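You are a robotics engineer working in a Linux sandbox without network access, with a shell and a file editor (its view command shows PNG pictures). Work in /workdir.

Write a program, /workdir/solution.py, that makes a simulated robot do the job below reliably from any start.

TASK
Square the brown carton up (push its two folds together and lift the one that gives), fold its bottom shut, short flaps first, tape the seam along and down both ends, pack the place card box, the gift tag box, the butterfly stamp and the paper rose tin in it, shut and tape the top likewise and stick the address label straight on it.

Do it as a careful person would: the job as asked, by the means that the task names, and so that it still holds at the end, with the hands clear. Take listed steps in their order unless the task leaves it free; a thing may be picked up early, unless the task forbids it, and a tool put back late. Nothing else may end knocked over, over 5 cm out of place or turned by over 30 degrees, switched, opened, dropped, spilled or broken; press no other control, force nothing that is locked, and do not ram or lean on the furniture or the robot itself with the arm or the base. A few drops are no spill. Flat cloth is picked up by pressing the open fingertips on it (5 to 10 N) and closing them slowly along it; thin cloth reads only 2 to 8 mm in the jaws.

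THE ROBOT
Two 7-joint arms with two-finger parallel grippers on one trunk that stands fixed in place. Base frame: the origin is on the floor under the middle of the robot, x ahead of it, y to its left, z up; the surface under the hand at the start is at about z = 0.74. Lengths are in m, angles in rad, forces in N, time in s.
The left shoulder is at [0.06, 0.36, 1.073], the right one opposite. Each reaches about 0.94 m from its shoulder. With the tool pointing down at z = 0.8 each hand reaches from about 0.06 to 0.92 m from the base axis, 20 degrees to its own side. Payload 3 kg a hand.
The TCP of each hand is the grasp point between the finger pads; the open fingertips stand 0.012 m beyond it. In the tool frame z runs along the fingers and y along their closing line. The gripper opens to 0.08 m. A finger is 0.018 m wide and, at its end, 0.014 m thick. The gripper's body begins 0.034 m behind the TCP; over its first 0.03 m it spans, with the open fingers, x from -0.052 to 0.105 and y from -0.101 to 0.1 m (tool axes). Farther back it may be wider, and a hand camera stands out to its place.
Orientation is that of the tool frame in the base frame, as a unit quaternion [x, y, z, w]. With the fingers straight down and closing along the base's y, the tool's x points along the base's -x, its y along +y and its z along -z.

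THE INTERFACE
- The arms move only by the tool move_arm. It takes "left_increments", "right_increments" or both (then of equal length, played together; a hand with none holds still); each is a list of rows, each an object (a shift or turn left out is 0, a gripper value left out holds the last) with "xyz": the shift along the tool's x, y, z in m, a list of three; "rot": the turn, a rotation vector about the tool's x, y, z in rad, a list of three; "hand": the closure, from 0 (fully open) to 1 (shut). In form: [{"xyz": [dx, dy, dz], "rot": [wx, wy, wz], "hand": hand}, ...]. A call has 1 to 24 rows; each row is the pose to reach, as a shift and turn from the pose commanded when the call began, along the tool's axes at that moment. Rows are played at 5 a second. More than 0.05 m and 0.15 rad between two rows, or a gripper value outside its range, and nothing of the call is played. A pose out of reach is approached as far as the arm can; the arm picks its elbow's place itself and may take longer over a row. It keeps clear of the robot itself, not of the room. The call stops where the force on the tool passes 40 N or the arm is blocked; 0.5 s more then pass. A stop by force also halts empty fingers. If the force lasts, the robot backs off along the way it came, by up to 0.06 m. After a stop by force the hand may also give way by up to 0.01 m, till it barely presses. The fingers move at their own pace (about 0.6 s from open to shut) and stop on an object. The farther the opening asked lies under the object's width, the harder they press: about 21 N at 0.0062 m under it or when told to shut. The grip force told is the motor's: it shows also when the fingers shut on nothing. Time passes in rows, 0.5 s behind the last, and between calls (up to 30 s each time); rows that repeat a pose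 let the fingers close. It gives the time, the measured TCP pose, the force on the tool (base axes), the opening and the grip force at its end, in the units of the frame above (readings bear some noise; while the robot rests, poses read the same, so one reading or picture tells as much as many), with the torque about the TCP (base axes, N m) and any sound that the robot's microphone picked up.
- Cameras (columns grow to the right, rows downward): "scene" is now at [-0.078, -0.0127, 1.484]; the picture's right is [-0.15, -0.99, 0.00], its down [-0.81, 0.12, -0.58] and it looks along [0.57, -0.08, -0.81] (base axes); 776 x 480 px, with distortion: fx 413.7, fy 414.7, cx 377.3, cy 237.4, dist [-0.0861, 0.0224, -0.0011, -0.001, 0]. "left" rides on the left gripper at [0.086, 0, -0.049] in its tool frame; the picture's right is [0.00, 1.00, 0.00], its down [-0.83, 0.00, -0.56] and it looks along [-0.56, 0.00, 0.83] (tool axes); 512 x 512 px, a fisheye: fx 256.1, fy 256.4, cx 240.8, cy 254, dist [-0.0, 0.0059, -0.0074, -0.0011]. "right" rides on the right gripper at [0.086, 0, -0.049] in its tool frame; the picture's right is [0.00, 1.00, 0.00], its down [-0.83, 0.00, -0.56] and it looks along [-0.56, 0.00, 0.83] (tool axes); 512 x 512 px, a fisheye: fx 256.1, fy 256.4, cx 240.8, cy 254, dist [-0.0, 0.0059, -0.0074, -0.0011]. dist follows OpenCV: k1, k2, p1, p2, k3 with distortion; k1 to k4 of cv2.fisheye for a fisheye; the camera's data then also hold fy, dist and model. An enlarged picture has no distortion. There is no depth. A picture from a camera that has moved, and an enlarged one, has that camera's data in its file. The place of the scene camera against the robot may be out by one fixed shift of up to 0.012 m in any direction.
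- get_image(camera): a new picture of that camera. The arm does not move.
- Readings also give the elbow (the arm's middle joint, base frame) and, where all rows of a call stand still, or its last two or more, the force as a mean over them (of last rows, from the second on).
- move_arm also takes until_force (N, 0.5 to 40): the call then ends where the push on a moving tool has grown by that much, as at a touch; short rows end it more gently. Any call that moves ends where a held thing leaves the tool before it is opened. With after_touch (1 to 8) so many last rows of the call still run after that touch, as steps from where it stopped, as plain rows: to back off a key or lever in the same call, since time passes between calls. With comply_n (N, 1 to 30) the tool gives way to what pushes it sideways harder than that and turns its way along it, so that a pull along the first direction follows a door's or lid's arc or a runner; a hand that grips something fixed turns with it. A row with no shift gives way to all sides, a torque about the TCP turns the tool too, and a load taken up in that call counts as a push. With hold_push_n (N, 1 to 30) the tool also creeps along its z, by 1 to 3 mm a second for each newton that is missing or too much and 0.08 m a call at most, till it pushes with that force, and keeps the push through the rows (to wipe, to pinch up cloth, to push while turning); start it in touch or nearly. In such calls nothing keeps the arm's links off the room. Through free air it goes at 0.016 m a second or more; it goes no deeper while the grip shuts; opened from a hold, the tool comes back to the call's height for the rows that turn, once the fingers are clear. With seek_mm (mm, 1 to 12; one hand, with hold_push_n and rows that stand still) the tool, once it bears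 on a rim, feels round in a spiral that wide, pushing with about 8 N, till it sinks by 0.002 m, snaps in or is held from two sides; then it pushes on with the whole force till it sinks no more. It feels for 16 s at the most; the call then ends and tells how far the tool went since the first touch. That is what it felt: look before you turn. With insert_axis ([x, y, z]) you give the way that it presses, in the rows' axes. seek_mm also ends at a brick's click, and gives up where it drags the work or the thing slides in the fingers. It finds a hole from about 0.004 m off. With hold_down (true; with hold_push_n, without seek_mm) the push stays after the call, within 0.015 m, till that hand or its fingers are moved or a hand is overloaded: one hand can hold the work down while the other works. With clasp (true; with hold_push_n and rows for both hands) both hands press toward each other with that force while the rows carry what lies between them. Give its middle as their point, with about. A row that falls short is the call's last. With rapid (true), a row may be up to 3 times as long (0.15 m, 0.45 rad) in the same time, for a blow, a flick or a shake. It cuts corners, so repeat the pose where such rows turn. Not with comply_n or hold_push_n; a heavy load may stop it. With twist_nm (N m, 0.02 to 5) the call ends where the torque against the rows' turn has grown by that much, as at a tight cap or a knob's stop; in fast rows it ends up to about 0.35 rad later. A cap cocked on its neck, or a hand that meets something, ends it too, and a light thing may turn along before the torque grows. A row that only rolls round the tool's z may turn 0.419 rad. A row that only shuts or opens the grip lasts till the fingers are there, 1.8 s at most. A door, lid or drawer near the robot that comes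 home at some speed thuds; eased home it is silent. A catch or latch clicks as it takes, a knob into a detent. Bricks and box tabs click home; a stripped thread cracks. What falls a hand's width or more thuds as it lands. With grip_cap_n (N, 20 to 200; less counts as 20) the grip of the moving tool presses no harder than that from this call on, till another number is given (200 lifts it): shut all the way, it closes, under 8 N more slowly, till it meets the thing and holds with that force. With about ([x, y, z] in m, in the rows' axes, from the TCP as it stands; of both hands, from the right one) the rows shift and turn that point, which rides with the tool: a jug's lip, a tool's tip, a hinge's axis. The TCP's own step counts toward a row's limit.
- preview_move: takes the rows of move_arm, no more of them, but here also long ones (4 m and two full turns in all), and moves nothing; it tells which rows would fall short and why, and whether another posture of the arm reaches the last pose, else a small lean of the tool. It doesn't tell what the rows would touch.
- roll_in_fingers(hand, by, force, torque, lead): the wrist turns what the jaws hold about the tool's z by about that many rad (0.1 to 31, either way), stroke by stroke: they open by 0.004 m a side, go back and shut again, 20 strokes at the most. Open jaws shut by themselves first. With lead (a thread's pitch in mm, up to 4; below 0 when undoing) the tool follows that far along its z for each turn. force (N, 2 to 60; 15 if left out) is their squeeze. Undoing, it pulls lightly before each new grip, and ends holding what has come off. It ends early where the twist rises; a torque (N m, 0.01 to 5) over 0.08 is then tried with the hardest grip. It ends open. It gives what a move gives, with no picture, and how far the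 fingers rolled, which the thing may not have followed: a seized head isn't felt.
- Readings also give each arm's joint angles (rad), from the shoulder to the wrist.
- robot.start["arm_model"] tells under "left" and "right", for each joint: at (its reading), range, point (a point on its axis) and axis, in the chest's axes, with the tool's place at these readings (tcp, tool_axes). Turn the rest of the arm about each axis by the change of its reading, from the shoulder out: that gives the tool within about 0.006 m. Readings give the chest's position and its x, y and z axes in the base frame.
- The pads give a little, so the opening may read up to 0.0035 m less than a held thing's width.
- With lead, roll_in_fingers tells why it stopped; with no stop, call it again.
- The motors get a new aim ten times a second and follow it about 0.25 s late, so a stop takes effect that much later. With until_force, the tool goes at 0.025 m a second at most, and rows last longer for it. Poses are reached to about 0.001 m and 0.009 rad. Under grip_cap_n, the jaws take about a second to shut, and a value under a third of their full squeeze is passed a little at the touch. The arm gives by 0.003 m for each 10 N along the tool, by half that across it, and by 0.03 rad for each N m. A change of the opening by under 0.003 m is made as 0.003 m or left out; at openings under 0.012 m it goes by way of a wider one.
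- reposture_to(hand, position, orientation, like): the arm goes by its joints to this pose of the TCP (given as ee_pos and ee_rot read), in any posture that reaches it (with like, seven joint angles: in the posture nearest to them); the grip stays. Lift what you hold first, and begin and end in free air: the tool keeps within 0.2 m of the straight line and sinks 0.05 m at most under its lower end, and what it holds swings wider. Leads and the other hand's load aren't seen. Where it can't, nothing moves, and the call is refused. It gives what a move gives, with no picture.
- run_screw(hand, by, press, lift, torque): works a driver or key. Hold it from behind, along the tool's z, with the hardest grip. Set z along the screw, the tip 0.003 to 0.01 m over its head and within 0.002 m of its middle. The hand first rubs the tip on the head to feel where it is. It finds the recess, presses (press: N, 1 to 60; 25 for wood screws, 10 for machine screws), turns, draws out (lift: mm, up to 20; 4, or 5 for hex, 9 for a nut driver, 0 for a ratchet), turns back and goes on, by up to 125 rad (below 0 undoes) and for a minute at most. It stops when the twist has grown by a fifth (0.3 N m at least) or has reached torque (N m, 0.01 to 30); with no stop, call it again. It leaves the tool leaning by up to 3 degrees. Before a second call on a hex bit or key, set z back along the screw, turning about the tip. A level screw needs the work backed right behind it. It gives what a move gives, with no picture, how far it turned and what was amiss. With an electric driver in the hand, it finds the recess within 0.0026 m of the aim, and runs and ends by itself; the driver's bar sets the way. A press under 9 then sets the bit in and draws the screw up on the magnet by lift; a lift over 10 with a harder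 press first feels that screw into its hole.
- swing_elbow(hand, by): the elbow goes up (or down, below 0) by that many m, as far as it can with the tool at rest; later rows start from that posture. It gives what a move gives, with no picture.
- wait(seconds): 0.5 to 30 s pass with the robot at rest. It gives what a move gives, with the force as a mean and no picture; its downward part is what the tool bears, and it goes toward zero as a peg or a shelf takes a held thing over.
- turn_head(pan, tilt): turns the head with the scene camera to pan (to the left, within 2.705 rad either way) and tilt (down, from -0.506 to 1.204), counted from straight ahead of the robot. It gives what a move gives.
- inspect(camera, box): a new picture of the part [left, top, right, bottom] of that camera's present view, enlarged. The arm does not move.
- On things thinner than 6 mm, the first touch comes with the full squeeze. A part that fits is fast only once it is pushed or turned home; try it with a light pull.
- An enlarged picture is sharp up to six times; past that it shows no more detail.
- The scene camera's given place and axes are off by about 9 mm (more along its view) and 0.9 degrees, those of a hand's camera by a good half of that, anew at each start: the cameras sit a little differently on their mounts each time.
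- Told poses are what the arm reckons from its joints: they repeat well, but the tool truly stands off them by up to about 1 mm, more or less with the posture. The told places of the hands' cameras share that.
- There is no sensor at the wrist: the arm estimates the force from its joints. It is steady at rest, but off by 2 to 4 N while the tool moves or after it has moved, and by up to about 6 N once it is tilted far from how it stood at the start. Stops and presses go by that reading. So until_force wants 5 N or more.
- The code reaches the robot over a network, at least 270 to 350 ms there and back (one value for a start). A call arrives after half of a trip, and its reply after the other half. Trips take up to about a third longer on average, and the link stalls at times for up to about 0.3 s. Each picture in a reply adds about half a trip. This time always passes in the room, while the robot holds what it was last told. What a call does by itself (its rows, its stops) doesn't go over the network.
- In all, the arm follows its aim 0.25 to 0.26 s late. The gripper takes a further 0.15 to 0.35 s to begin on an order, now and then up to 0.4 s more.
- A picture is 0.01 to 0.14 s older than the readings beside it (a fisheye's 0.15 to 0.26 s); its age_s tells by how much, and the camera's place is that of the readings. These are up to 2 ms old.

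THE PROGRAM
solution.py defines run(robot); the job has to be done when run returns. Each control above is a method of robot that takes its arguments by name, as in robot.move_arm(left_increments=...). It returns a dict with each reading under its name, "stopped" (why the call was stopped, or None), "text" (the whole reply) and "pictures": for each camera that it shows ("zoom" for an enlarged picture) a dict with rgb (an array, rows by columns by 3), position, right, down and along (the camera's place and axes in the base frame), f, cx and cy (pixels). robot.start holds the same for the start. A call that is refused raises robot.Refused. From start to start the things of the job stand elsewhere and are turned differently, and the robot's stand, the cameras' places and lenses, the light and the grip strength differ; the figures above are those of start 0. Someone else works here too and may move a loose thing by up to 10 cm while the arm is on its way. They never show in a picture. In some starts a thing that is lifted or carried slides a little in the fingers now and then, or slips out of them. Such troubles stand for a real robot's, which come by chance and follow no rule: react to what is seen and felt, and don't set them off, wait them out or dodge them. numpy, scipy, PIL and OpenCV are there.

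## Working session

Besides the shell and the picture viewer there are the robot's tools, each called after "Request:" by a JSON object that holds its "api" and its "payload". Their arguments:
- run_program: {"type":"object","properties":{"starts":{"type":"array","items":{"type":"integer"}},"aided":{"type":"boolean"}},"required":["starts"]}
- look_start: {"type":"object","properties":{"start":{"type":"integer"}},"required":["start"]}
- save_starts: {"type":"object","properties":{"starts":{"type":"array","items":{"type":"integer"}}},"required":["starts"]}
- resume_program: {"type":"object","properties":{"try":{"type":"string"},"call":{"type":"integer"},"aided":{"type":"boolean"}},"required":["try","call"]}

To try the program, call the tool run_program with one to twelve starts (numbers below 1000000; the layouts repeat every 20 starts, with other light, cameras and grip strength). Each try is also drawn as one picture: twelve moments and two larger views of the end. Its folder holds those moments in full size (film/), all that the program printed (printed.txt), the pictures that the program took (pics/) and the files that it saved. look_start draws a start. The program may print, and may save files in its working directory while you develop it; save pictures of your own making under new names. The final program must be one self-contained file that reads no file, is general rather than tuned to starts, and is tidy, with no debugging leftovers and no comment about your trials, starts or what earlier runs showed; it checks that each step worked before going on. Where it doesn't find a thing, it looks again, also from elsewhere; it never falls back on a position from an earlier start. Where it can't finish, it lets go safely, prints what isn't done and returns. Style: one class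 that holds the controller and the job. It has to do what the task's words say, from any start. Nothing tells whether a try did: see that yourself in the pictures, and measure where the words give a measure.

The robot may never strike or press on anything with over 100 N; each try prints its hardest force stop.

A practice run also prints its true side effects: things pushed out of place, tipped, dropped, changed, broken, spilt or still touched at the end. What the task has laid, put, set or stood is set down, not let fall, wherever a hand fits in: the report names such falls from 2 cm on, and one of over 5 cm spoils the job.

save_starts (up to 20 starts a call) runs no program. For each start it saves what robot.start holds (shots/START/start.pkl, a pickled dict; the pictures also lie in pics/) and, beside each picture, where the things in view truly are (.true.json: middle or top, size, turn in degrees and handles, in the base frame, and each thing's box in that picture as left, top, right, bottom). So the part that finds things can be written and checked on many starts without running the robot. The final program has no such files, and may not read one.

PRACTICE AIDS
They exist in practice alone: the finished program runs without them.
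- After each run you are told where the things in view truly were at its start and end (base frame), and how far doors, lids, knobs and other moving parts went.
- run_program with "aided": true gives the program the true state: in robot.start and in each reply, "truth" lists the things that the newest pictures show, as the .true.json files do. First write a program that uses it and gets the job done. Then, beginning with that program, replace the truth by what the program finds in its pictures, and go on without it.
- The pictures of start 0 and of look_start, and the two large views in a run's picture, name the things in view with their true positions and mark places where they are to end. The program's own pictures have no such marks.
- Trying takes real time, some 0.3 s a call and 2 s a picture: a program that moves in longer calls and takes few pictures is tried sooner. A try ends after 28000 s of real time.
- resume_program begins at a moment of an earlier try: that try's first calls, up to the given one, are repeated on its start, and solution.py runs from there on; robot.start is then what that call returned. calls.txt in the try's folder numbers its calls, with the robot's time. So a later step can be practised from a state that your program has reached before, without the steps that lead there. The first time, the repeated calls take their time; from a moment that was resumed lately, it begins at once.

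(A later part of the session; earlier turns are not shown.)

Request:
{"api": "run_program", "payload": {"starts": [370,371,372,373,374,375,376,377,378,379]}}

```text
start 370: the program ran to its end; ended at 1243 s after 547 calls; force stops 0; side effects: none; picture: runs/156_start370/film.png
truly, at the start (base frame, m): brown carton middle [0.439, 0.207, 0.742], turned -79.0 degrees; place card box middle [0.639, 0.53, 0.762], turned -140.0 degrees; brown carton inside top [0.395, 0.198, 0.818], turned -79.0 degrees; gift tag box middle [0.569, 0.467, 0.76], turned -140.0 degrees; butterfly stamp middle [0.554, 0.631, 0.759], turned -135.0 degrees; paper rose tin middle [0.482, 0.57, 0.762], turned -140.0 degrees; address label middle [0.406, -0.306, 0.815], turned -82.0 degrees; brown carton back wall middle [0.468, 0.06, 0.751], turned to 178.0 degrees (shut 90.0, open 0.0); brown carton back top flap middle [0.555, 0.077, 0.751], turned to -0.0 degrees (shut 90.0, open 0.0); brown carton back bottom flap middle [0.381, 0.042, 0.751], turned to 0.0 degrees (shut 90.0, open 0.0); carton leaflet middle [0.705, 0.156, 0.873], turned -89.0 degrees; order board middle [0.563, 0.547, 0.743], turned -140.0 degrees; red parcel tape gun middle [0.414, -0.124, 0.769], turned -12.0 degrees; brown carton front top flap middle [0.526, 0.224, 0.742], turned to 0.0 degrees (shut 90.0, open 0.0); brown carton left wall middle [0.432, 0.241, 0.748], turned to 2.0 degrees (shut 90.0, open 0.0); brown carton front bottom flap middle [0.352, 0.189, 0.742], turned to 0.0 degrees (shut 90.0, open 0.0)
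truly, at the end (base frame, m): brown carton middle [0.502, 0.211, 0.792], turned -108.0 degrees; address label middle [0.461, 0.215, 0.845], turned 162.0 degrees; brown carton left top flap middle [0.452, 0.302, 0.839], turned to 90.0 degrees (shut 90.0, open 0.0); brown carton front top flap middle [0.465, 0.223, 0.843], turned to 90.3 degrees (shut 90.0, open 0.0); brown carton left wall middle [0.462, 0.339, 0.792], turned to 87.5 degrees (shut 90.0, open 0.0); brown carton back top flap middle [0.39, 0.241, 0.843], turned to 90.1 degrees (shut 90.0, open 0.0); label feeder middle [0.432, -0.302, 0.777], turned -82.0 degrees; carton leaflet middle [0.705, 0.156, 0.873], turned -89.0 degrees; order board middle [0.563, 0.547, 0.743], turned -140.0 degrees; tea towel middle [0.695, -0.586, 0.756], its own corners [[0.67, -0.513, 0.741], [0.567, -0.609, 0.741], [0.812, -0.639, 0.744], [0.743, -0.471, 0.742]], 28% lying open; brown carton right top flap middle [0.403, 0.163, 0.839], turned to 90.0 degrees (shut 90.0, open 0.0); brown carton back wall middle [0.354, 0.253, 0.793], turned to 92.5 degrees (shut 90.0, open 0.0); red parcel tape gun middle [0.413, -0.126, 0.769], turned -14.0 degrees; brown carton right wall middle [0.393, 0.126, 0.792], turned to 87.5 degrees (shut 90.0, open 0.0)
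truly, parts that move: brown carton back wall turns from 90 (shut) to 0 (open) degrees: 178 at the start, 45.9 to 178 on the way, 92.5 at the end; brown carton back top flap turns from 90 (shut) to 0 (open) degrees: -0 at the start, -86.8 to 90.3 on the way, 90.1 at the end; brown carton back bottom flap turns from 90 (shut) to 0 (open) degrees: 0 at the start, 0 to 90.3 on the way, 89.9 at the end; brown carton front top flap turns from 90 (shut) to 0 (open) degrees: 0 at the start, -86.1 to 90.3 on the way, 90.3 at the end; brown carton left wall turns from 90 (shut) to 0 (open) degrees: 2 at the start, 2 to 134.1 on the way, 87.5 at the end; brown carton front bottom flap turns from 90 (shut) to 0 (open) degrees: 0 at the start, 0 to 90.3 on the way, 90 at the end; brown carton left top flap turns from 90 (shut) to 0 (open) degrees: 0 at the start, 0 to 167.9 on the way, 90 at the end; brown carton right bottom flap turns from 90 (shut) to 0 (open) degrees: -0 at the start, -0 to 168.2 on the way, 89.7 at the end
The job is done.

start 371: the program ran to its end; ended at 1221 s after 561 calls; force stops 0; side effects: none; picture: runs/156_start371/film.png
truly, at the start (base frame, m): brown carton middle [0.634, 0.079, 0.742], turned -90.0 degrees; place card box middle [0.631, 0.295, 0.762], turned 123.0 degrees; brown carton inside top [0.589, 0.079, 0.818], turned -90.0 degrees; gift tag box middle [0.578, 0.372, 0.76], turned 123.0 degrees; butterfly stamp middle [0.742, 0.366, 0.759], turned 128.0 degrees; paper rose tin middle [0.691, 0.445, 0.762], turned 123.0 degrees; address label middle [0.632, -0.492, 0.815], turned -112.0 degrees; brown carton back bottom flap middle [0.544, -0.07, 0.751], turned to 0.0 degrees (shut 90.0, open 0.0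); brown carton right bottom flap middle [0.547, -0.106, 0.744], turned to -0.0 degrees (shut 90.0, open 0.0); brown carton back wall middle [0.632, -0.071, 0.751], turned to 178.0 degrees (shut 90.0, open 0.0); brown carton front bottom flap middle [0.545, 0.079, 0.742], turned to 0.0 degrees (shut 90.0, open 0.0); brown carton left bottom flap middle [0.549, 0.115, 0.748], turned to 0.0 degrees (shut 90.0, open 0.0); order board middle [0.658, 0.368, 0.743], turned 123.0 degrees; brown carton left wall middle [0.634, 0.114, 0.748], turned to 2.0 degrees (shut 90.0, open 0.0); brown carton back top flap middle [0.721, -0.072, 0.751], turned to 0.0 degrees (shut 90.0, open 0.0); brown carton front top flap middle [0.722, 0.078, 0.742], turned to 0.0 degrees (shut 90.0, open 0.0)
truly, at the end (base frame, m): brown carton middle [0.645, 0.047, 0.792], turned -106.0 degrees; paper rose tin middle [0.559, 0.069, 0.82], turned -59.0 degrees; address label middle [0.603, 0.059, 0.845], turned -16.0 degrees; red parcel tape gun middle [0.629, -0.326, 0.769], turned -7.0 degrees; label feeder middle [0.656, -0.502, 0.777], turned -112.0 degrees; order board middle [0.658, 0.368, 0.743], turned 123.0 degrees; brown carton left top flap middle [0.592, 0.136, 0.839], turned to 90.0 degrees (shut 90.0, open 0.0); brown carton left wall middle [0.602, 0.173, 0.792], turned to 87.5 degrees (shut 90.0, open 0.0); brown carton back top flap middle [0.532, 0.074, 0.843], turned to 90.1 degrees (shut 90.0, open 0.0); brown carton front top flap middle [0.608, 0.058, 0.843], turned to 90.3 degrees (shut 90.0, open 0.0); brown carton back wall middle [0.496, 0.085, 0.793], turned to 92.5 degrees (shut 90.0, open 0.0)
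truly, parts that move: brown carton back bottom flap turns from 90 (shut) to 0 (open) degrees: 0 at the start, 0 to 90.3 on the way, 89.9 at the end; brown carton right bottom flap turns from 90 (shut) to 0 (open) degrees: -0 at the start, -0 to 163.9 on the way, 89.8 at the end; brown carton back wall turns from 90 (shut) to 0 (open) degrees: 178 at the start, 46.2 to 178 on the way, 92.5 at the end; brown carton front bottom flap turns from 90 (shut) to 0 (open) degrees: 0 at the start, 0 to 90.3 on the way, 89.9 at the end; brown carton left bottom flap turns from 90 (shut) to 0 (open) degrees: 0 at the start, 0 to 171 on the way, 89.7 at the end; brown carton left wall turns from 90 (shut) to 0 (open) degrees: 2 at the start, 2 to 133.8 on the way, 87.5 at the end; brown carton back top flap turns from 90 (shut) to 0 (open) degrees: 0 at the start, -85.8 to 90.3 on the way, 90.1 at the end; brown carton front top flap turns from 90 (shut) to 0 (open) degrees: 0 at the start, -86.4 to 90.3 on the way, 90.3 at the end
The job is done.

start 372: the program ran to its end; ended at 1220 s after 560 calls; force stops 0; side effects: none; picture: runs/156_start372/film.png
truly, at the start (base frame, m): brown carton middle [0.487, 0.25, 0.742], turned -83.0 degrees; place card box middle [0.551, 0.504, 0.762], turned 99.0 degrees; brown carton inside top [0.443, 0.245, 0.818], turned -83.0 degrees; gift tag box middle [0.534, 0.597, 0.76], turned 99.0 degrees; butterfly stamp middle [0.681, 0.524, 0.759], turned 104.0 degrees; paper rose tin middle [0.667, 0.617, 0.762], turned 99.0 degrees; address label middle [0.476, -0.317, 0.815], turned -105.0 degrees; brown carton back wall middle [0.505, 0.101, 0.751], turned to 178.0 degrees (shut 90.0, open 0.0); brown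 carton back bottom flap middle [0.416, 0.091, 0.751], turned to 0.0 degrees (shut 90.0, open 0.0); brown carton back top flap middle [0.593, 0.111, 0.751], turned to 0.0 degrees (shut 90.0, open 0.0); red parcel tape gun middle [0.477, -0.132, 0.769], turned 10.0 degrees; brown carton front bottom flap middle [0.399, 0.24, 0.742], turned to 0.0 degrees (shut 90.0, open 0.0); order board middle [0.605, 0.56, 0.743], turned 99.0 degrees; carton leaflet middle [0.776, 0.078, 0.873], turned -95.0 degrees; brown carton left wall middle [0.483, 0.285, 0.748], turned to 2.0 degrees (shut 90.0, open 0.0); brown carton front top flap middle [0.576, 0.26, 0.742], turned to 0.0 degrees (shut 90.0, open 0.0)
truly, at the end (base frame, m): brown carton middle [0.584, 0.172, 0.792], turned -106.0 degrees; address label middle [0.542, 0.169, 0.845], turned 164.0 degrees; brown carton left top flap middle [0.531, 0.262, 0.839], turned to 90.0 degrees (shut 90.0, open 0.0); brown carton left wall middle [0.541, 0.299, 0.792], turned to 88.5 degrees (shut 90.0, open 0.0); label feeder middle [0.501, -0.323, 0.777], turned -105.0 degrees; brown carton front top flap middle [0.547, 0.183, 0.843], turned to 90.3 degrees (shut 90.0, open 0.0); brown carton back top flap middle [0.472, 0.201, 0.843], turned to 90.1 degrees (shut 90.0, open 0.0); order board middle [0.605, 0.56, 0.743], turned 99.0 degrees; brown carton back wall middle [0.435, 0.211, 0.793], turned to 91.5 degrees (shut 90.0, open 0.0); brown carton right top flap middle [0.488, 0.121, 0.839], turned to 91.0 degrees (shut 90.0, open 0.0); tea towel middle [0.745, -0.586, 0.756], its own corners [[0.72, -0.513, 0.741], [0.617, -0.609, 0.741], [0.862, -0.639, 0.744], [0.793, -0.471, 0.742]], 28% lying open; red parcel tape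 gun middle [0.463, -0.113, 0.769], turned 12.0 degrees; brown carton right wall middle [0.478, 0.084, 0.792], turned to 88.5 degrees (shut 90.0, open 0.0); carton leaflet middle [0.776, 0.078, 0.873], turned -95.0 degrees
truly, parts that move: brown carton back wall turns from 90 (shut) to 0 (open) degrees: 178 at the start, 45.4 to 178 on the way, 91.5 at the end; brown carton back bottom flap turns from 90 (shut) to 0 (open) degrees: 0 at the start, 0 to 90.3 on the way, 89.9 at the end; brown carton back top flap turns from 90 (shut) to 0 (open) degrees: 0 at the start, -87.4 to 90.3 on the way, 90.1 at the end; brown carton front bottom flap turns from 90 (shut) to 0 (open) degrees: 0 at the start, 0 to 90.3 on the way, 89.9 at the end; brown carton left wall turns from 90 (shut) to 0 (open) degrees: 2 at the start, 2 to 134.6 on the way, 88.5 at the end; brown carton front top flap turns from 90 (shut) to 0 (open) degrees: 0 at the start, -86.6 to 90.3 on the way, 90.3 at the end; brown carton left bottom flap turns from 90 (shut) to 0 (open) degrees: 0 at the start, 0 to 169.2 on the way, 89.7 at the end; brown carton left top flap turns from 90 (shut) to 0 (open) degrees: 0 at the start, 0 to 160.8 on the way, 90 at the end
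The job is done.

start 373: the program ran to its end; ended at 1245 s after 569 calls; force stops 0; side effects: none; picture: runs/156_start373/film.png
truly, at the start (base frame, m): brown carton middle [0.416, 0.106, 0.742], turned -80.0 degrees; place card box middle [0.405, 0.375, 0.762], turned 122.0 degrees; brown carton inside top [0.372, 0.098, 0.818], turned -80.0 degrees; gift tag box middle [0.353, 0.454, 0.76], turned 122.0 degrees; butterfly stamp middle [0.518, 0.445, 0.759], turned 127.0 degrees; paper rose tin middle [0.468, 0.525, 0.762], turned 122.0 degrees; address label middle [0.459, -0.399, 0.815], turned -115.0 degrees; carton leaflet middle [0.748, 0.004, 0.873], turned -98.0 degrees; order board middle [0.433, 0.448, 0.743], turned 122.0 degrees; brown carton back top flap middle [0.531, -0.026, 0.751], turned to 0.0 degrees (shut 90.0, open 0.0); brown carton front top flap middle [0.504, 0.122, 0.742], turned to 0.0 degrees (shut 90.0, open 0.0); brown carton left top flap middle [0.493, 0.156, 0.748], turned to 0.0 degrees (shut 90.0, open 0.0); brown carton back wall middle [0.443, -0.042, 0.751], turned to 178.0 degrees (shut 90.0, open 0.0); brown carton left wall middle [0.41, 0.14, 0.748], turned to 2.0 degrees (shut 90.0, open 0.0); red parcel tape gun middle [0.443, -0.21, 0.769], turned -6.0 degrees; brown carton back bottom flap middle [0.356, -0.058, 0.751], turned to 0.0 degrees (shut 90.0, open 0.0)
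truly, at the end (base frame, m): brown carton middle [0.559, 0.1, 0.792], turned -108.0 degrees; paper rose tin middle [0.47, 0.124, 0.82], turned -61.0 degrees; address label middle [0.52, 0.114, 0.845], turned -17.0 degrees; label feeder middle [0.483, -0.411, 0.777], turned -116.0 degrees; brown carton left top flap middle [0.508, 0.19, 0.839], turned to 90.0 degrees (shut 90.0, open 0.0); brown carton left wall middle [0.518, 0.227, 0.792], turned to 87.5 degrees (shut 90.0, open 0.0); order board middle [0.433, 0.448, 0.743], turned 122.0 degrees; red parcel tape gun middle [0.443, -0.223, 0.769], turned -13.0 degrees; brown carton front top flap middle [0.522, 0.112, 0.843], turned to 90.3 degrees (shut 90.0, open 0.0); brown carton back top flap middle [0.447, 0.129, 0.843], turned to 90.1 degrees (shut 90.0, open 0.0); brown carton back wall middle [0.41, 0.141, 0.793], turned to 92.5 degrees (shut 90.0, open 0.0); tea towel middle [0.695, -0.686, 0.756], its own corners [[0.67, -0.613, 0.741], [0.567, -0.709, 0.741], [0.812, -0.739, 0.744], [0.743, -0.571, 0.742]], 28% lying open; brown carton right top flap middle [0.461, 0.051, 0.839], turned to 90.0 degrees (shut 90.0, open 0.0)
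truly, parts that move: brown carton back top flap turns from 90 (shut) to 0 (open) degrees: 0 at the start, -86.8 to 90.3 on the way, 90.1 at the end; brown carton front top flap turns from 90 (shut) to 0 (open) degrees: 0 at the start, -86.3 to 90.3 on the way, 90.3 at the end; brown carton left top flap turns from 90 (shut) to 0 (open) degrees: 0 at the start, 0 to 168.2 on the way, 90 at the end; brown carton back wall turns from 90 (shut) to 0 (open) degrees: 178 at the start, 45.5 to 178 on the way, 92.5 at the end; brown carton left wall turns from 90 (shut) to 0 (open) degrees: 2 at the start, 2 to 134.5 on the way, 87.5 at the end; brown carton back bottom flap turns from 90 (shut) to 0 (open) degrees: 0 at the start, 0 to 90.3 on the way, 89.9 at the end; brown carton right bottom flap turns from 90 (shut) to 0 (open) degrees: -0 at the start, -0 to 164.1 on the way, 89.7 at the end; brown carton right top flap turns from 90 (shut) to 0 (open) degrees: -0 at the start, -0 to 169.7 on the way, 90 at the end
The job is done.

start 374: the program ran to its end; ended at 1210 s after 553 calls; force stops 0; side effects: none; picture: runs/156_start374/film.png
truly, at the start (base frame, m): brown carton middle [0.415, 0.064, 0.742], turned -66.0 degrees; place card box middle [0.416, 0.33, 0.762], turned 81.0 degrees; brown carton inside top [0.374, 0.046, 0.818], turned -66.0 degrees; gift tag box middle [0.427, 0.423, 0.76], turned 81.0 degrees; butterfly stamp middle [0.546, 0.309, 0.759], turned 86.0 degrees; paper rose tin middle [0.561, 0.402, 0.762], turned 81.0 degrees; address label middle [0.499, -0.448, 0.815], turned -82.0 degrees; brown carton back wall middle [0.475, -0.074, 0.751], turned to 178.0 degrees (shut 90.0, open 0.0); brown carton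 back top flap middle [0.556, -0.038, 0.751], turned to 0.0 degrees (shut 90.0, open 0.0); order board middle [0.484, 0.366, 0.743], turned 81.0 degrees; brown carton back bottom flap middle [0.393, -0.109, 0.751], turned to 0.0 degrees (shut 90.0, open 0.0); brown carton front top flap middle [0.496, 0.099, 0.742], turned to 0.0 degrees (shut 90.0, open 0.0); brown carton left wall middle [0.401, 0.096, 0.748], turned to 2.0 degrees (shut 90.0, open 0.0); brown carton left top flap middle [0.479, 0.13, 0.748], turned to 0.0 degrees (shut 90.0, open 0.0); brown carton front bottom flap middle [0.333, 0.028, 0.742], turned to 0.0 degrees (shut 90.0, open 0.0); brown carton left bottom flap middle [0.323, 0.062, 0.748], turned to 0.0 degrees (shut 90.0, open 0.0)
truly, at the end (base frame, m): brown carton middle [0.581, 0.045, 0.792], turned -108.0 degrees; paper rose tin middle [0.483, 0.072, 0.82], turned -102.0 degrees; address label middle [0.539, 0.057, 0.845], turned -18.0 degrees; label feeder middle [0.525, -0.444, 0.777], turned -82.0 degrees; red parcel tape gun middle [0.512, -0.25, 0.769], turned 10.0 degrees; order board middle [0.484, 0.366, 0.743], turned 81.0 degrees; brown carton left top flap middle [0.531, 0.135, 0.839], turned to 90.0 degrees (shut 90.0, open 0.0); brown carton left wall middle [0.542, 0.172, 0.792], turned to 87.5 degrees (shut 90.0, open 0.0); brown carton front top flap middle [0.545, 0.057, 0.843], turned to 90.3 degrees (shut 90.0, open 0.0); brown carton back top flap middle [0.469, 0.074, 0.843], turned to 90.1 degrees (shut 90.0, open 0.0)
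truly, parts that move: brown carton back wall turns from 90 (shut) to 0 (open) degrees: 178 at the start, 45.5 to 178 on the way, 92.5 at the end; brown carton back top flap turns from 90 (shut) to 0 (open) degrees: 0 at the start, -85.6 to 90.3 on the way, 90.1 at the end; brown carton back bottom flap turns from 90 (shut) to 0 (open) degrees: 0 at the start, -1.4 to 90.3 on the way, 90 at the end; brown carton front top flap turns from 90 (shut) to 0 (open) degrees: 0 at the start, -85.6 to 90.3 on the way, 90.3 at the end; brown carton left wall turns from 90 (shut) to 0 (open) degrees: 2 at the start, 2 to 134.5 on the way, 87.5 at the end; brown carton left top flap turns from 90 (shut) to 0 (open) degrees: 0 at the start, 0 to 165 on the way, 90 at the end; brown carton front bottom flap turns from 90 (shut) to 0 (open) degrees: 0 at the start, -1.5 to 90.3 on the way, 90 at the end; brown carton left bottom flap turns from 90 (shut) to 0 (open) degrees: 0 at the start, 0 to 164 on the way, 89.7 at the end
The job is done.

start 375: the program ran to its end; ended at 1231 s after 565 calls; force stops 0; side effects: none; picture: runs/156_start375/film.png
truly, at the start (base frame, m): brown carton middle [0.49, 0.011, 0.742], turned -77.0 degrees; place card box middle [0.546, 0.297, 0.762], turned 93.0 degrees; brown carton inside top [0.447, 0.001, 0.818], turned -77.0 degrees; gift tag box middle [0.537, 0.391, 0.76], turned 93.0 degrees; butterfly stamp middle [0.678, 0.305, 0.759], turned 98.0 degrees; paper rose tin middle [0.672, 0.399, 0.762], turned 93.0 degrees; address label middle [0.537, -0.517, 0.815], turned -81.0 degrees; brown carton front bottom flap middle [0.404, -0.009, 0.742], turned to 0.0 degrees (shut 90.0, open 0.0); brown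 carton left bottom flap middle [0.4, 0.026, 0.748], turned to 0.0 degrees (shut 90.0, open 0.0); brown carton back bottom flap middle [0.438, -0.155, 0.751], turned to 0.0 degrees (shut 90.0, open 0.0); brown carton left wall middle [0.482, 0.046, 0.748], turned to 2.0 degrees (shut 90.0, open 0.0); brown carton back wall middle [0.525, -0.135, 0.751], turned to 178.0 degrees (shut 90.0, open 0.0); order board middle [0.605, 0.348, 0.743], turned 93.0 degrees; brown carton left top flap middle [0.565, 0.065, 0.748], turned to 0.0 degrees (shut 90.0, open 0.0); brown carton front top flap middle [0.577, 0.032, 0.742], turned to 0.0 degrees (shut 90.0, open 0.0); brown carton back top flap middle [0.611, -0.114, 0.751], turned to -0.0 degrees (shut 90.0, open 0.0)
truly, at the end (base frame, m): brown carton middle [0.565, 0.04, 0.792], turned -107.0 degrees; paper rose tin middle [0.473, 0.063, 0.819], turned -88.0 degrees; address label middle [0.527, 0.049, 0.845], turned -18.0 degrees; red parcel tape gun middle [0.562, -0.332, 0.769], turned -5.0 degrees; label feeder middle [0.563, -0.513, 0.777], turned -81.0 degrees; order board middle [0.605, 0.348, 0.743], turned 93.0 degrees; brown carton left top flap middle [0.513, 0.13, 0.839], turned to 90.0 degrees (shut 90.0, open 0.0); brown carton left wall middle [0.523, 0.167, 0.792], turned to 88.6 degrees (shut 90.0, open 0.0); brown carton front top flap middle [0.529, 0.051, 0.843], turned to 90.3 degrees (shut 90.0, open 0.0); brown carton back top flap middle [0.454, 0.069, 0.843], turned to 90.1 degrees (shut 90.0, open 0.0)
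truly, parts that move: brown carton front bottom flap turns from 90 (shut) to 0 (open) degrees: 0 at the start, 0 to 90.3 on the way, 90 at the end; brown carton left bottom flap turns from 90 (shut) to 0 (open) degrees: 0 at the start, 0 to 169.7 on the way, 89.7 at the end; brown carton back bottom flap turns from 90 (shut) to 0 (open) degrees: 0 at the start, 0 to 90.3 on the way, 90 at the end; brown carton left wall turns from 90 (shut) to 0 (open) degrees: 2 at the start, 2 to 134.8 on the way, 88.6 at the end; brown carton back wall turns from 90 (shut) to 0 (open) degrees: 178 at the start, 45.2 to 178 on the way, 91.4 at the end; brown carton left top flap turns from 90 (shut) to 0 (open) degrees: 0 at the start, 0 to 160.2 on the way, 90 at the end; brown carton front top flap turns from 90 (shut) to 0 (open) degrees: 0 at the start, -87.1 to 90.3 on the way, 90.3 at the end; brown carton back top flap turns from 90 (shut) to 0 (open) degrees: -0 at the start, -87.3 to 90.3 on the way, 90.1 at the end
Trouble: the butterfly stamp slipped out of the left hand.
The job is done.

start 376: the program ran to its end; ended at 1256 s after 563 calls; force stops 0; side effects: none; picture: runs/156_start376/film.png
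truly, at the start (base frame, m): brown carton middle [0.51, 0.17, 0.742], turned -90.0 degrees; place card box middle [0.686, 0.567, 0.762], turned -45.0 degrees; brown carton inside top [0.465, 0.17, 0.818], turned -90.0 degrees; gift tag box middle [0.755, 0.503, 0.76], turned -45.0 degrees; butterfly stamp middle [0.593, 0.473, 0.759], turned -40.0 degrees; paper rose tin middle [0.66, 0.407, 0.762], turned -45.0 degrees; address label middle [0.544, -0.335, 0.815], turned -90.0 degrees; brown carton back wall middle [0.51, 0.02, 0.751], turned to 178.0 degrees (shut 90.0, open 0.0); brown carton back top flap middle [0.599, 0.02, 0.751], turned to 0.0 degrees (shut 90.0, open 0.0); brown carton back bottom flap middle [0.421, 0.02, 0.751], turned to 0.0 degrees (shut 90.0, open 0.0); red parcel tape gun middle [0.53, -0.19, 0.769], turned 0.0 degrees; brown carton front top flap middle [0.599, 0.17, 0.742], turned to 0.0 degrees (shut 90.0, open 0.0); brown carton left wall middle [0.51, 0.205, 0.748], turned to 2.0 degrees (shut 90.0, open 0.0); brown carton front bottom flap middle [0.421, 0.17, 0.742], turned to 0.0 degrees (shut 90.0, open 0.0); brown carton left top flap middle [0.595, 0.205, 0.748], turned to 0.0 degrees (shut 90.0, open 0.0); order board middle [0.676, 0.49, 0.743], turned -45.0 degrees
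truly, at the end (base frame, m): brown carton middle [0.589, 0.178, 0.792], turned -109.0 degrees; paper rose tin middle [0.507, 0.201, 0.819], turned 117.0 degrees; address label middle [0.55, 0.196, 0.845], turned -18.0 degrees; brown carton left top flap middle [0.54, 0.269, 0.839], turned to 90.0 degrees (shut 90.0, open 0.0); brown carton left wall middle [0.55, 0.306, 0.792], turned to 87.5 degrees (shut 90.0, open 0.0); label feeder middle [0.57, -0.335, 0.777], turned -90.0 degrees; brown carton front top flap middle [0.552, 0.19, 0.843], turned to 90.3 degrees (shut 90.0, open 0.0); brown carton back top flap middle [0.477, 0.209, 0.843], turned to 90.1 degrees (shut 90.0, open 0.0); order board middle [0.676, 0.49, 0.743], turned -45.0 degrees; brown carton back wall middle [0.441, 0.221, 0.792], turned to 92.5 degrees (shut 90.0, open 0.0); brown carton right top flap middle [0.49, 0.13, 0.839], turned to 90.5 degrees (shut 90.0, open 0.0); red parcel tape gun middle [0.512, -0.198, 0.769], turned -2.0 degrees; brown carton back bottom flap middle [0.477, 0.209, 0.742], turned to 90.0 degrees (shut 90.0, open 0.0); brown carton right wall middle [0.479, 0.094, 0.792], turned to 87.5 degrees (shut 90.0, open 0.0); brown carton right bottom flap middle [0.49, 0.13, 0.745], turned to 89.7 degrees (shut 90.0, open 0.0); tea towel middle [0.795, -0.636, 0.756], its own corners [[0.77, -0.563, 0.741], [0.667, -0.659, 0.741], [0.912, -0.689, 0.744], [0.843, -0.521, 0.742]], 28% lying open
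truly, parts that move: brown carton back wall turns from 90 (shut) to 0 (open) degrees: 178 at the start, 46.1 to 178 on the way, 92.5 at the end; brown carton back top flap turns from 90 (shut) to 0 (open) degrees: 0 at the start, -85.6 to 90.3 on the way, 90.1 at the end; brown carton back bottom flap turns from 90 (shut) to 0 (open) degrees: 0 at the start, 0 to 90.3 on the way, 90 at the end; brown carton front top flap turns from 90 (shut) to 0 (open) degrees: 0 at the start, -86.3 to 90.3 on the way, 90.3 at the end; brown carton left wall turns from 90 (shut) to 0 (open) degrees: 2 at the start, 2 to 133.9 on the way, 87.5 at the end; brown carton front bottom flap turns from 90 (shut) to 0 (open) degrees: 0 at the start, 0 to 90.3 on the way, 90 at the end; brown carton left top flap turns from 90 (shut) to 0 (open) degrees: 0 at the start, 0 to 165.8 on the way, 90 at the end; brown carton left bottom flap turns from 90 (shut) to 0 (open) degrees: 0 at the start, 0 to 167.8 on the way, 89.7 at the end
The job is done.

start 377: the program ran to its end; ended at 1174 s after 532 calls; force stops 0; side effects: none; picture: runs/156_start377/film.png
truly, at the start (base frame, m): brown carton middle [0.529, 0.083, 0.742], turned -105.0 degrees; place card box middle [0.623, 0.389, 0.762], turned -81.0 degrees; brown carton inside top [0.486, 0.094, 0.818], turned -105.0 degrees; gift tag box middle [0.641, 0.297, 0.76], turned -81.0 degrees; butterfly stamp middle [0.493, 0.368, 0.759], turned -76.0 degrees; paper rose tin middle [0.508, 0.275, 0.762], turned -81.0 degrees; address label middle [0.572, -0.517, 0.815], turned -75.0 degrees; brown carton back top flap middle [0.576, -0.085, 0.751], turned to 0.0 degrees (shut 90.0, open 0.0); carton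 leaflet middle [0.818, -0.02, 0.873], turned -91.0 degrees; brown carton back wall middle [0.49, -0.062, 0.751], turned to 178.0 degrees (shut 90.0, open 0.0); brown carton front top flap middle [0.614, 0.06, 0.742], turned to 0.0 degrees (shut 90.0, open 0.0); red parcel tape gun middle [0.526, -0.307, 0.769], turned 2.0 degrees; brown carton left top flap middle [0.62, 0.095, 0.748], turned to 0.0 degrees (shut 90.0, open 0.0); brown carton back bottom flap middle [0.404, -0.039, 0.751], turned to 0.0 degrees (shut 90.0, open 0.0); brown carton left wall middle [0.538, 0.117, 0.748], turned to 2.0 degrees (shut 90.0, open 0.0); order board middle [0.57, 0.333, 0.743], turned -81.0 degrees
truly, at the end (base frame, m): brown carton middle [0.584, 0.042, 0.792], turned -107.0 degrees; paper rose tin middle [0.494, 0.064, 0.82], turned 172.0 degrees; address label middle [0.545, 0.049, 0.845], turned -18.0 degrees; label feeder middle [0.597, -0.511, 0.777], turned -75.0 degrees; red parcel tape gun middle [0.527, -0.302, 0.769], turned 4.0 degrees; order board middle [0.57, 0.333, 0.743], turned -81.0 degrees; brown carton left top flap middle [0.533, 0.131, 0.839], turned to 90.0 degrees (shut 90.0, open 0.0); brown carton left wall middle [0.542, 0.168, 0.792], turned to 87.5 degrees (shut 90.0, open 0.0); brown carton front top flap middle [0.548, 0.053, 0.843], turned to 90.3 degrees (shut 90.0, open 0.0); brown carton back top flap middle [0.472, 0.069, 0.843], turned to 90.1 degrees (shut 90.0, open 0.0)
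truly, parts that move: brown carton back top flap turns from 90 (shut) to 0 (open) degrees: 0 at the start, -87.6 to 90.3 on the way, 90.1 at the end; brown carton back wall turns from 90 (shut) to 0 (open) degrees: 178 at the start, 45.2 to 178 on the way, 92.5 at the end; brown carton front top flap turns from 90 (shut) to 0 (open) degrees: 0 at the start, -85.9 to 90.3 on the way, 90.3 at the end; brown carton left top flap turns from 90 (shut) to 0 (open) degrees: 0 at the start, 0 to 164.3 on the way, 90 at the end; brown carton back bottom flap turns from 90 (shut) to 0 (open) degrees: 0 at the start, 0 to 90.3 on the way, 89.9 at the end; brown carton left wall turns from 90 (shut) to 0 (open) degrees: 2 at the start, 2 to 134.8 on the way, 87.5 at the end; brown carton left bottom flap turns from 90 (shut) to 0 (open) degrees: 0 at the start, 0 to 168.9 on the way, 89.7 at the end; brown carton front bottom flap turns from 90 (shut) to 0 (open) degrees: 0 at the start, 0 to 90.3 on the way, 89.9 at the end
The job is done.

start 378: the program ran to its end; ended at 1290 s after 600 calls; force stops 0; side effects: none; picture: runs/156_start378/film.png
truly, at the start (base frame, m): brown carton middle [0.452, 0.01, 0.742], turned -79.0 degrees; place card box middle [0.463, 0.24, 0.762], turned 148.0 degrees; brown carton inside top [0.408, 0.001, 0.818], turned -79.0 degrees; gift tag box middle [0.381, 0.287, 0.76], turned 148.0 degrees; butterfly stamp middle [0.533, 0.352, 0.759], turned 153.0 degrees; paper rose tin middle [0.453, 0.402, 0.762], turned 148.0 degrees; address label middle [0.501, -0.527, 0.815], turned -70.0 degrees; carton leaflet middle [0.767, 0.033, 0.873], turned -94.0 degrees; order board middle [0.456, 0.318, 0.743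], turned 148.0 degrees; brown carton back top flap middle [0.567, -0.12, 0.751], turned to 0.0 degrees (shut 90.0, open 0.0); brown carton back wall middle [0.48, -0.137, 0.751], turned to 178.0 degrees (shut 90.0, open 0.0); brown carton front top flap middle [0.539, 0.027, 0.742], turned to 0.0 degrees (shut 90.0, open 0.0); brown carton left top flap middle [0.528, 0.06, 0.748], turned to 0.0 degrees (shut 90.0, open 0.0); red parcel tape gun middle [0.487, -0.323, 0.769], turned 6.0 degrees; brown carton left wall middle [0.445, 0.044, 0.748], turned to 2.0 degrees (shut 90.0, open 0.0); brown carton back bottom flap middle [0.393, -0.154, 0.751], turned to 0.0 degrees (shut 90.0, open 0.0)
truly, at the end (base frame, m): brown carton middle [0.507, -0.01, 0.792], turned -108.0 degrees; paper rose tin middle [0.419, 0.013, 0.819], turned -35.0 degrees; address label middle [0.468, 0.009, 0.845], turned -17.0 degrees; label feeder middle [0.525, -0.518, 0.777], turned -70.0 degrees; red parcel tape gun middle [0.483, -0.316, 0.769], turned 12.0 degrees; order board middle [0.456, 0.318, 0.743], turned 148.0 degrees; brown carton left wall middle [0.467, 0.117, 0.792], turned to 87.5 degrees (shut 90.0, open 0.0); brown carton left top flap middle [0.457, 0.08, 0.839], turned to 90.3 degrees (shut 90.0, open 0.0)
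truly, parts that move: brown carton back top flap turns from 90 (shut) to 0 (open) degrees: 0 at the start, -86.3 to 90.3 on the way, 90.1 at the end; brown carton back wall turns from 90 (shut) to 0 (open) degrees: 178 at the start, 45.6 to 178 on the way, 92.5 at the end; brown carton front top flap turns from 90 (shut) to 0 (open) degrees: 0 at the start, -86.9 to 90.3 on the way, 90.3 at the end; brown carton left top flap turns from 90 (shut) to 0 (open) degrees: 0 at the start, 0 to 169.7 on the way, 90.3 at the end; brown carton left wall turns from 90 (shut) to 0 (open) degrees: 2 at the start, 2 to 134.4 on the way, 87.5 at the end; brown carton back bottom flap turns from 90 (shut) to 0 (open) degrees: 0 at the start, 0 to 90.3 on the way, 90 at the end; brown carton right top flap turns from 90 (shut) to 0 (open) degrees: -0 at the start, -0 to 166.4 on the way, 90 at the end; brown carton right wall turns from 90 (shut) to 0 (open) degrees: 2 at the start, 2 to 134.4 on the way, 87.5 at the end
Trouble: the gun slipped out of the right hand.
The job is done.

start 379: the program ran to its end; ended at 1314 s after 577 calls; force stops 0; side effects: none; picture: runs/156_start379/film.png
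truly, at the start (base frame, m): brown carton middle [0.356, 0.149, 0.742], turned -85.0 degrees; place card box middle [0.442, 0.388, 0.762], turned 100.0 degrees; brown carton inside top [0.312, 0.146, 0.818], turned -85.0 degrees; gift tag box middle [0.423, 0.48, 0.76], turned 100.0 degrees; butterfly stamp middle [0.572, 0.41, 0.759], turned 105.0 degrees; paper rose tin middle [0.556, 0.502, 0.762], turned 100.0 degrees; address label middle [0.468, -0.418, 0.815], turned -94.0 degrees; carton leaflet middle [0.722, 0.074, 0.873], turned -83.0 degrees; brown carton back top flap middle [0.457, 0.008, 0.751], turned to 0.0 degrees (shut 90.0, open 0.0); brown carton back wall middle [0.369, 0.0, 0.751], turned to 178.0 degrees (shut 90.0, open 0.0); brown carton front top flap middle [0.445, 0.157, 0.742], turned to 0.0 degrees (shut 90.0, open 0.0); brown carton left top flap middle [0.438, 0.192, 0.748], turned to 0.0 degrees (shut 90.0, open 0.0); order board middle [0.495, 0.444, 0.743], turned 100.0 degrees; brown carton left wall middle [0.353, 0.184, 0.748], turned to 2.0 degrees (shut 90.0, open 0.0); brown carton back bottom flap middle [0.28, -0.008, 0.751], turned to 0.0 degrees (shut 90.0, open 0.0); red parcel tape gun middle [0.402, -0.231, 0.769], turned 0.0 degrees
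truly, at the end (base frame, m): brown carton middle [0.496, 0.12, 0.792], turned -108.0 degrees; paper rose tin middle [0.407, 0.143, 0.819], turned -83.0 degrees; address label middle [0.458, 0.134, 0.845], turned -16.0 degrees; label feeder middle [0.494, -0.42, 0.777], turned -94.0 degrees; brown carton left top flap middle [0.445, 0.21, 0.839], turned to 90.0 degrees (shut 90.0, open 0.0); order board middle [0.495, 0.444, 0.743], turned 100.0 degrees; brown carton left wall middle [0.455, 0.247, 0.792], turned to 87.6 degrees (shut 90.0, open 0.0); brown carton front top flap middle [0.459, 0.131, 0.843], turned to 90.3 degrees (shut 90.0, open 0.0); red parcel tape gun middle [0.404, -0.232, 0.769], turned 1.0 degrees; brown carton back top flap middle [0.384, 0.149, 0.843], turned to 90.1 degrees (shut 90.0, open 0.0); carton leaflet middle [0.722, 0.074, 0.873], turned -83.0 degrees; tea towel middle [0.695, -0.686, 0.756], its own corners [[0.67, -0.613, 0.741], [0.567, -0.709, 0.741], [0.812, -0.739, 0.744], [0.743, -0.571, 0.742]], 28% lying open
truly, parts that move: brown carton back top flap turns from 90 (shut) to 0 (open) degrees: 0 at the start, -87.5 to 90.3 on the way, 90.1 at the end; brown carton back wall turns from 90 (shut) to 0 (open) degrees: 178 at the start, 45.7 to 178 on the way, 92.4 at the end; brown carton front top flap turns from 90 (shut) to 0 (open) degrees: 0 at the start, -86.8 to 90.3 on the way, 90.3 at the end; brown carton left top flap turns from 90 (shut) to 0 (open) degrees: 0 at the start, 0 to 163.9 on the way, 90 at the end; brown carton left wall turns from 90 (shut) to 0 (open) degrees: 2 at the start, 2 to 134.3 on the way, 87.6 at the end; brown carton back bottom flap turns from 90 (shut) to 0 (open) degrees: 0 at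 the start, 0 to 90.3 on the way, 89.9 at the end; brown carton right wall turns from 90 (shut) to 0 (open) degrees: 2 at the start, 2 to 134.3 on the way, 87.6 at the end; brown carton right top flap turns from 90 (shut) to 0 (open) degrees: -0 at the start, -0 to 170.4 on the way, 90.8 at the end
The job is done.
```

```bash
cd /workdir && python3 tools/sheet.py 156; cat tools/sheet.py | head -40; ls runs/156_start375 runs/156_start375/film; ls runs/156_start375/pics | wc -l
```

```text
"""sheet.py RUN : per try, the four taped halves, the packed carton and the end."""
import sys,glob,json,numpy as np
from PIL import Image, ImageDraw
runs=sorted(glob.glob('/workdir/runs/%s_*'%sys.argv[1])); W,H=212,190
def tiles(d):
    taped=[]; zooms=sorted(glob.glob(d+'/pics/*_zoom.png'))
    for f in sorted(glob.glob(d+'/pics/*_right.json')):
        j=json.load(open(f)); j=j.get('camera',j); z=j['position'][2]
        if abs(j['right'][0])>0.9 and (abs(z-1.069)<0.006 or abs(z-0.995)<0.006): taped.append(f[:-4]+'png')
    num=lambda f:int(f.split('/')[-1][:3])
    good=[f for k,f in enumerate(taped) if k and num(f)-num(taped[k-1])>25 and (k+1==len(taped) or num(taped[k+1])-num(f)>25) and k%2==1] if len(taped)==8 else None
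    if good is None or len(good)!=4:
        good=[f for k,f in enumerate(taped) if k+1==len(taped) or sum(num(f)<num(z)<num(taped[k+1]) for z in zooms)>=5 and not any(num(f)<num(r)<num(taped[k+1]) for r in glob.glob(d+'/pics/*_right.png'))]
    out=[Image.open(f).convert('RGB').crop((70,40,420,354)) for f in good[:4]]
    lefts=[num(f) for f in glob.glob(d+'/pics/*_left.png') if num(f)<num(taped[-1])]
    after=[z for z in zooms if num(z)>max(lefts)]
    for f in (after[1],zooms[-1]):
        i=Image.open(f).convert('RGB'); w,h=i.size; out.append(i.crop((w*.27,h*.27,w*.73,h*.83)))
    return out
for part in range(0,len(runs),5):
    M=Image.new('RGB',(W*6,H*len(runs[part:part+5])))
    for r,d in enumerate(runs[part:part+5]):
        for c,i in enumerate(tiles(d)): M.paste(i.resize((W,H),Image.LANCZOS),(c*W,r*H))
        ImageDraw.Draw(M).text((3,r*H+3),d.split('start')[-1],fill=(255,0,255))
    M.save('/workdir/sheet%d.png'%(part//5))
runs/156_start375:
calls.txt
film
film.png
pics
printed.txt
solution.py

runs/156_start375/film:
00_0s.png
01_31s.png
02_74s.png
03_130s.png
04_185s.png
05_304s.png
06_429s.png
07_626s.png
08_704s.png
09_868s.png
10_1020s.png
11_1231s.png
186
```

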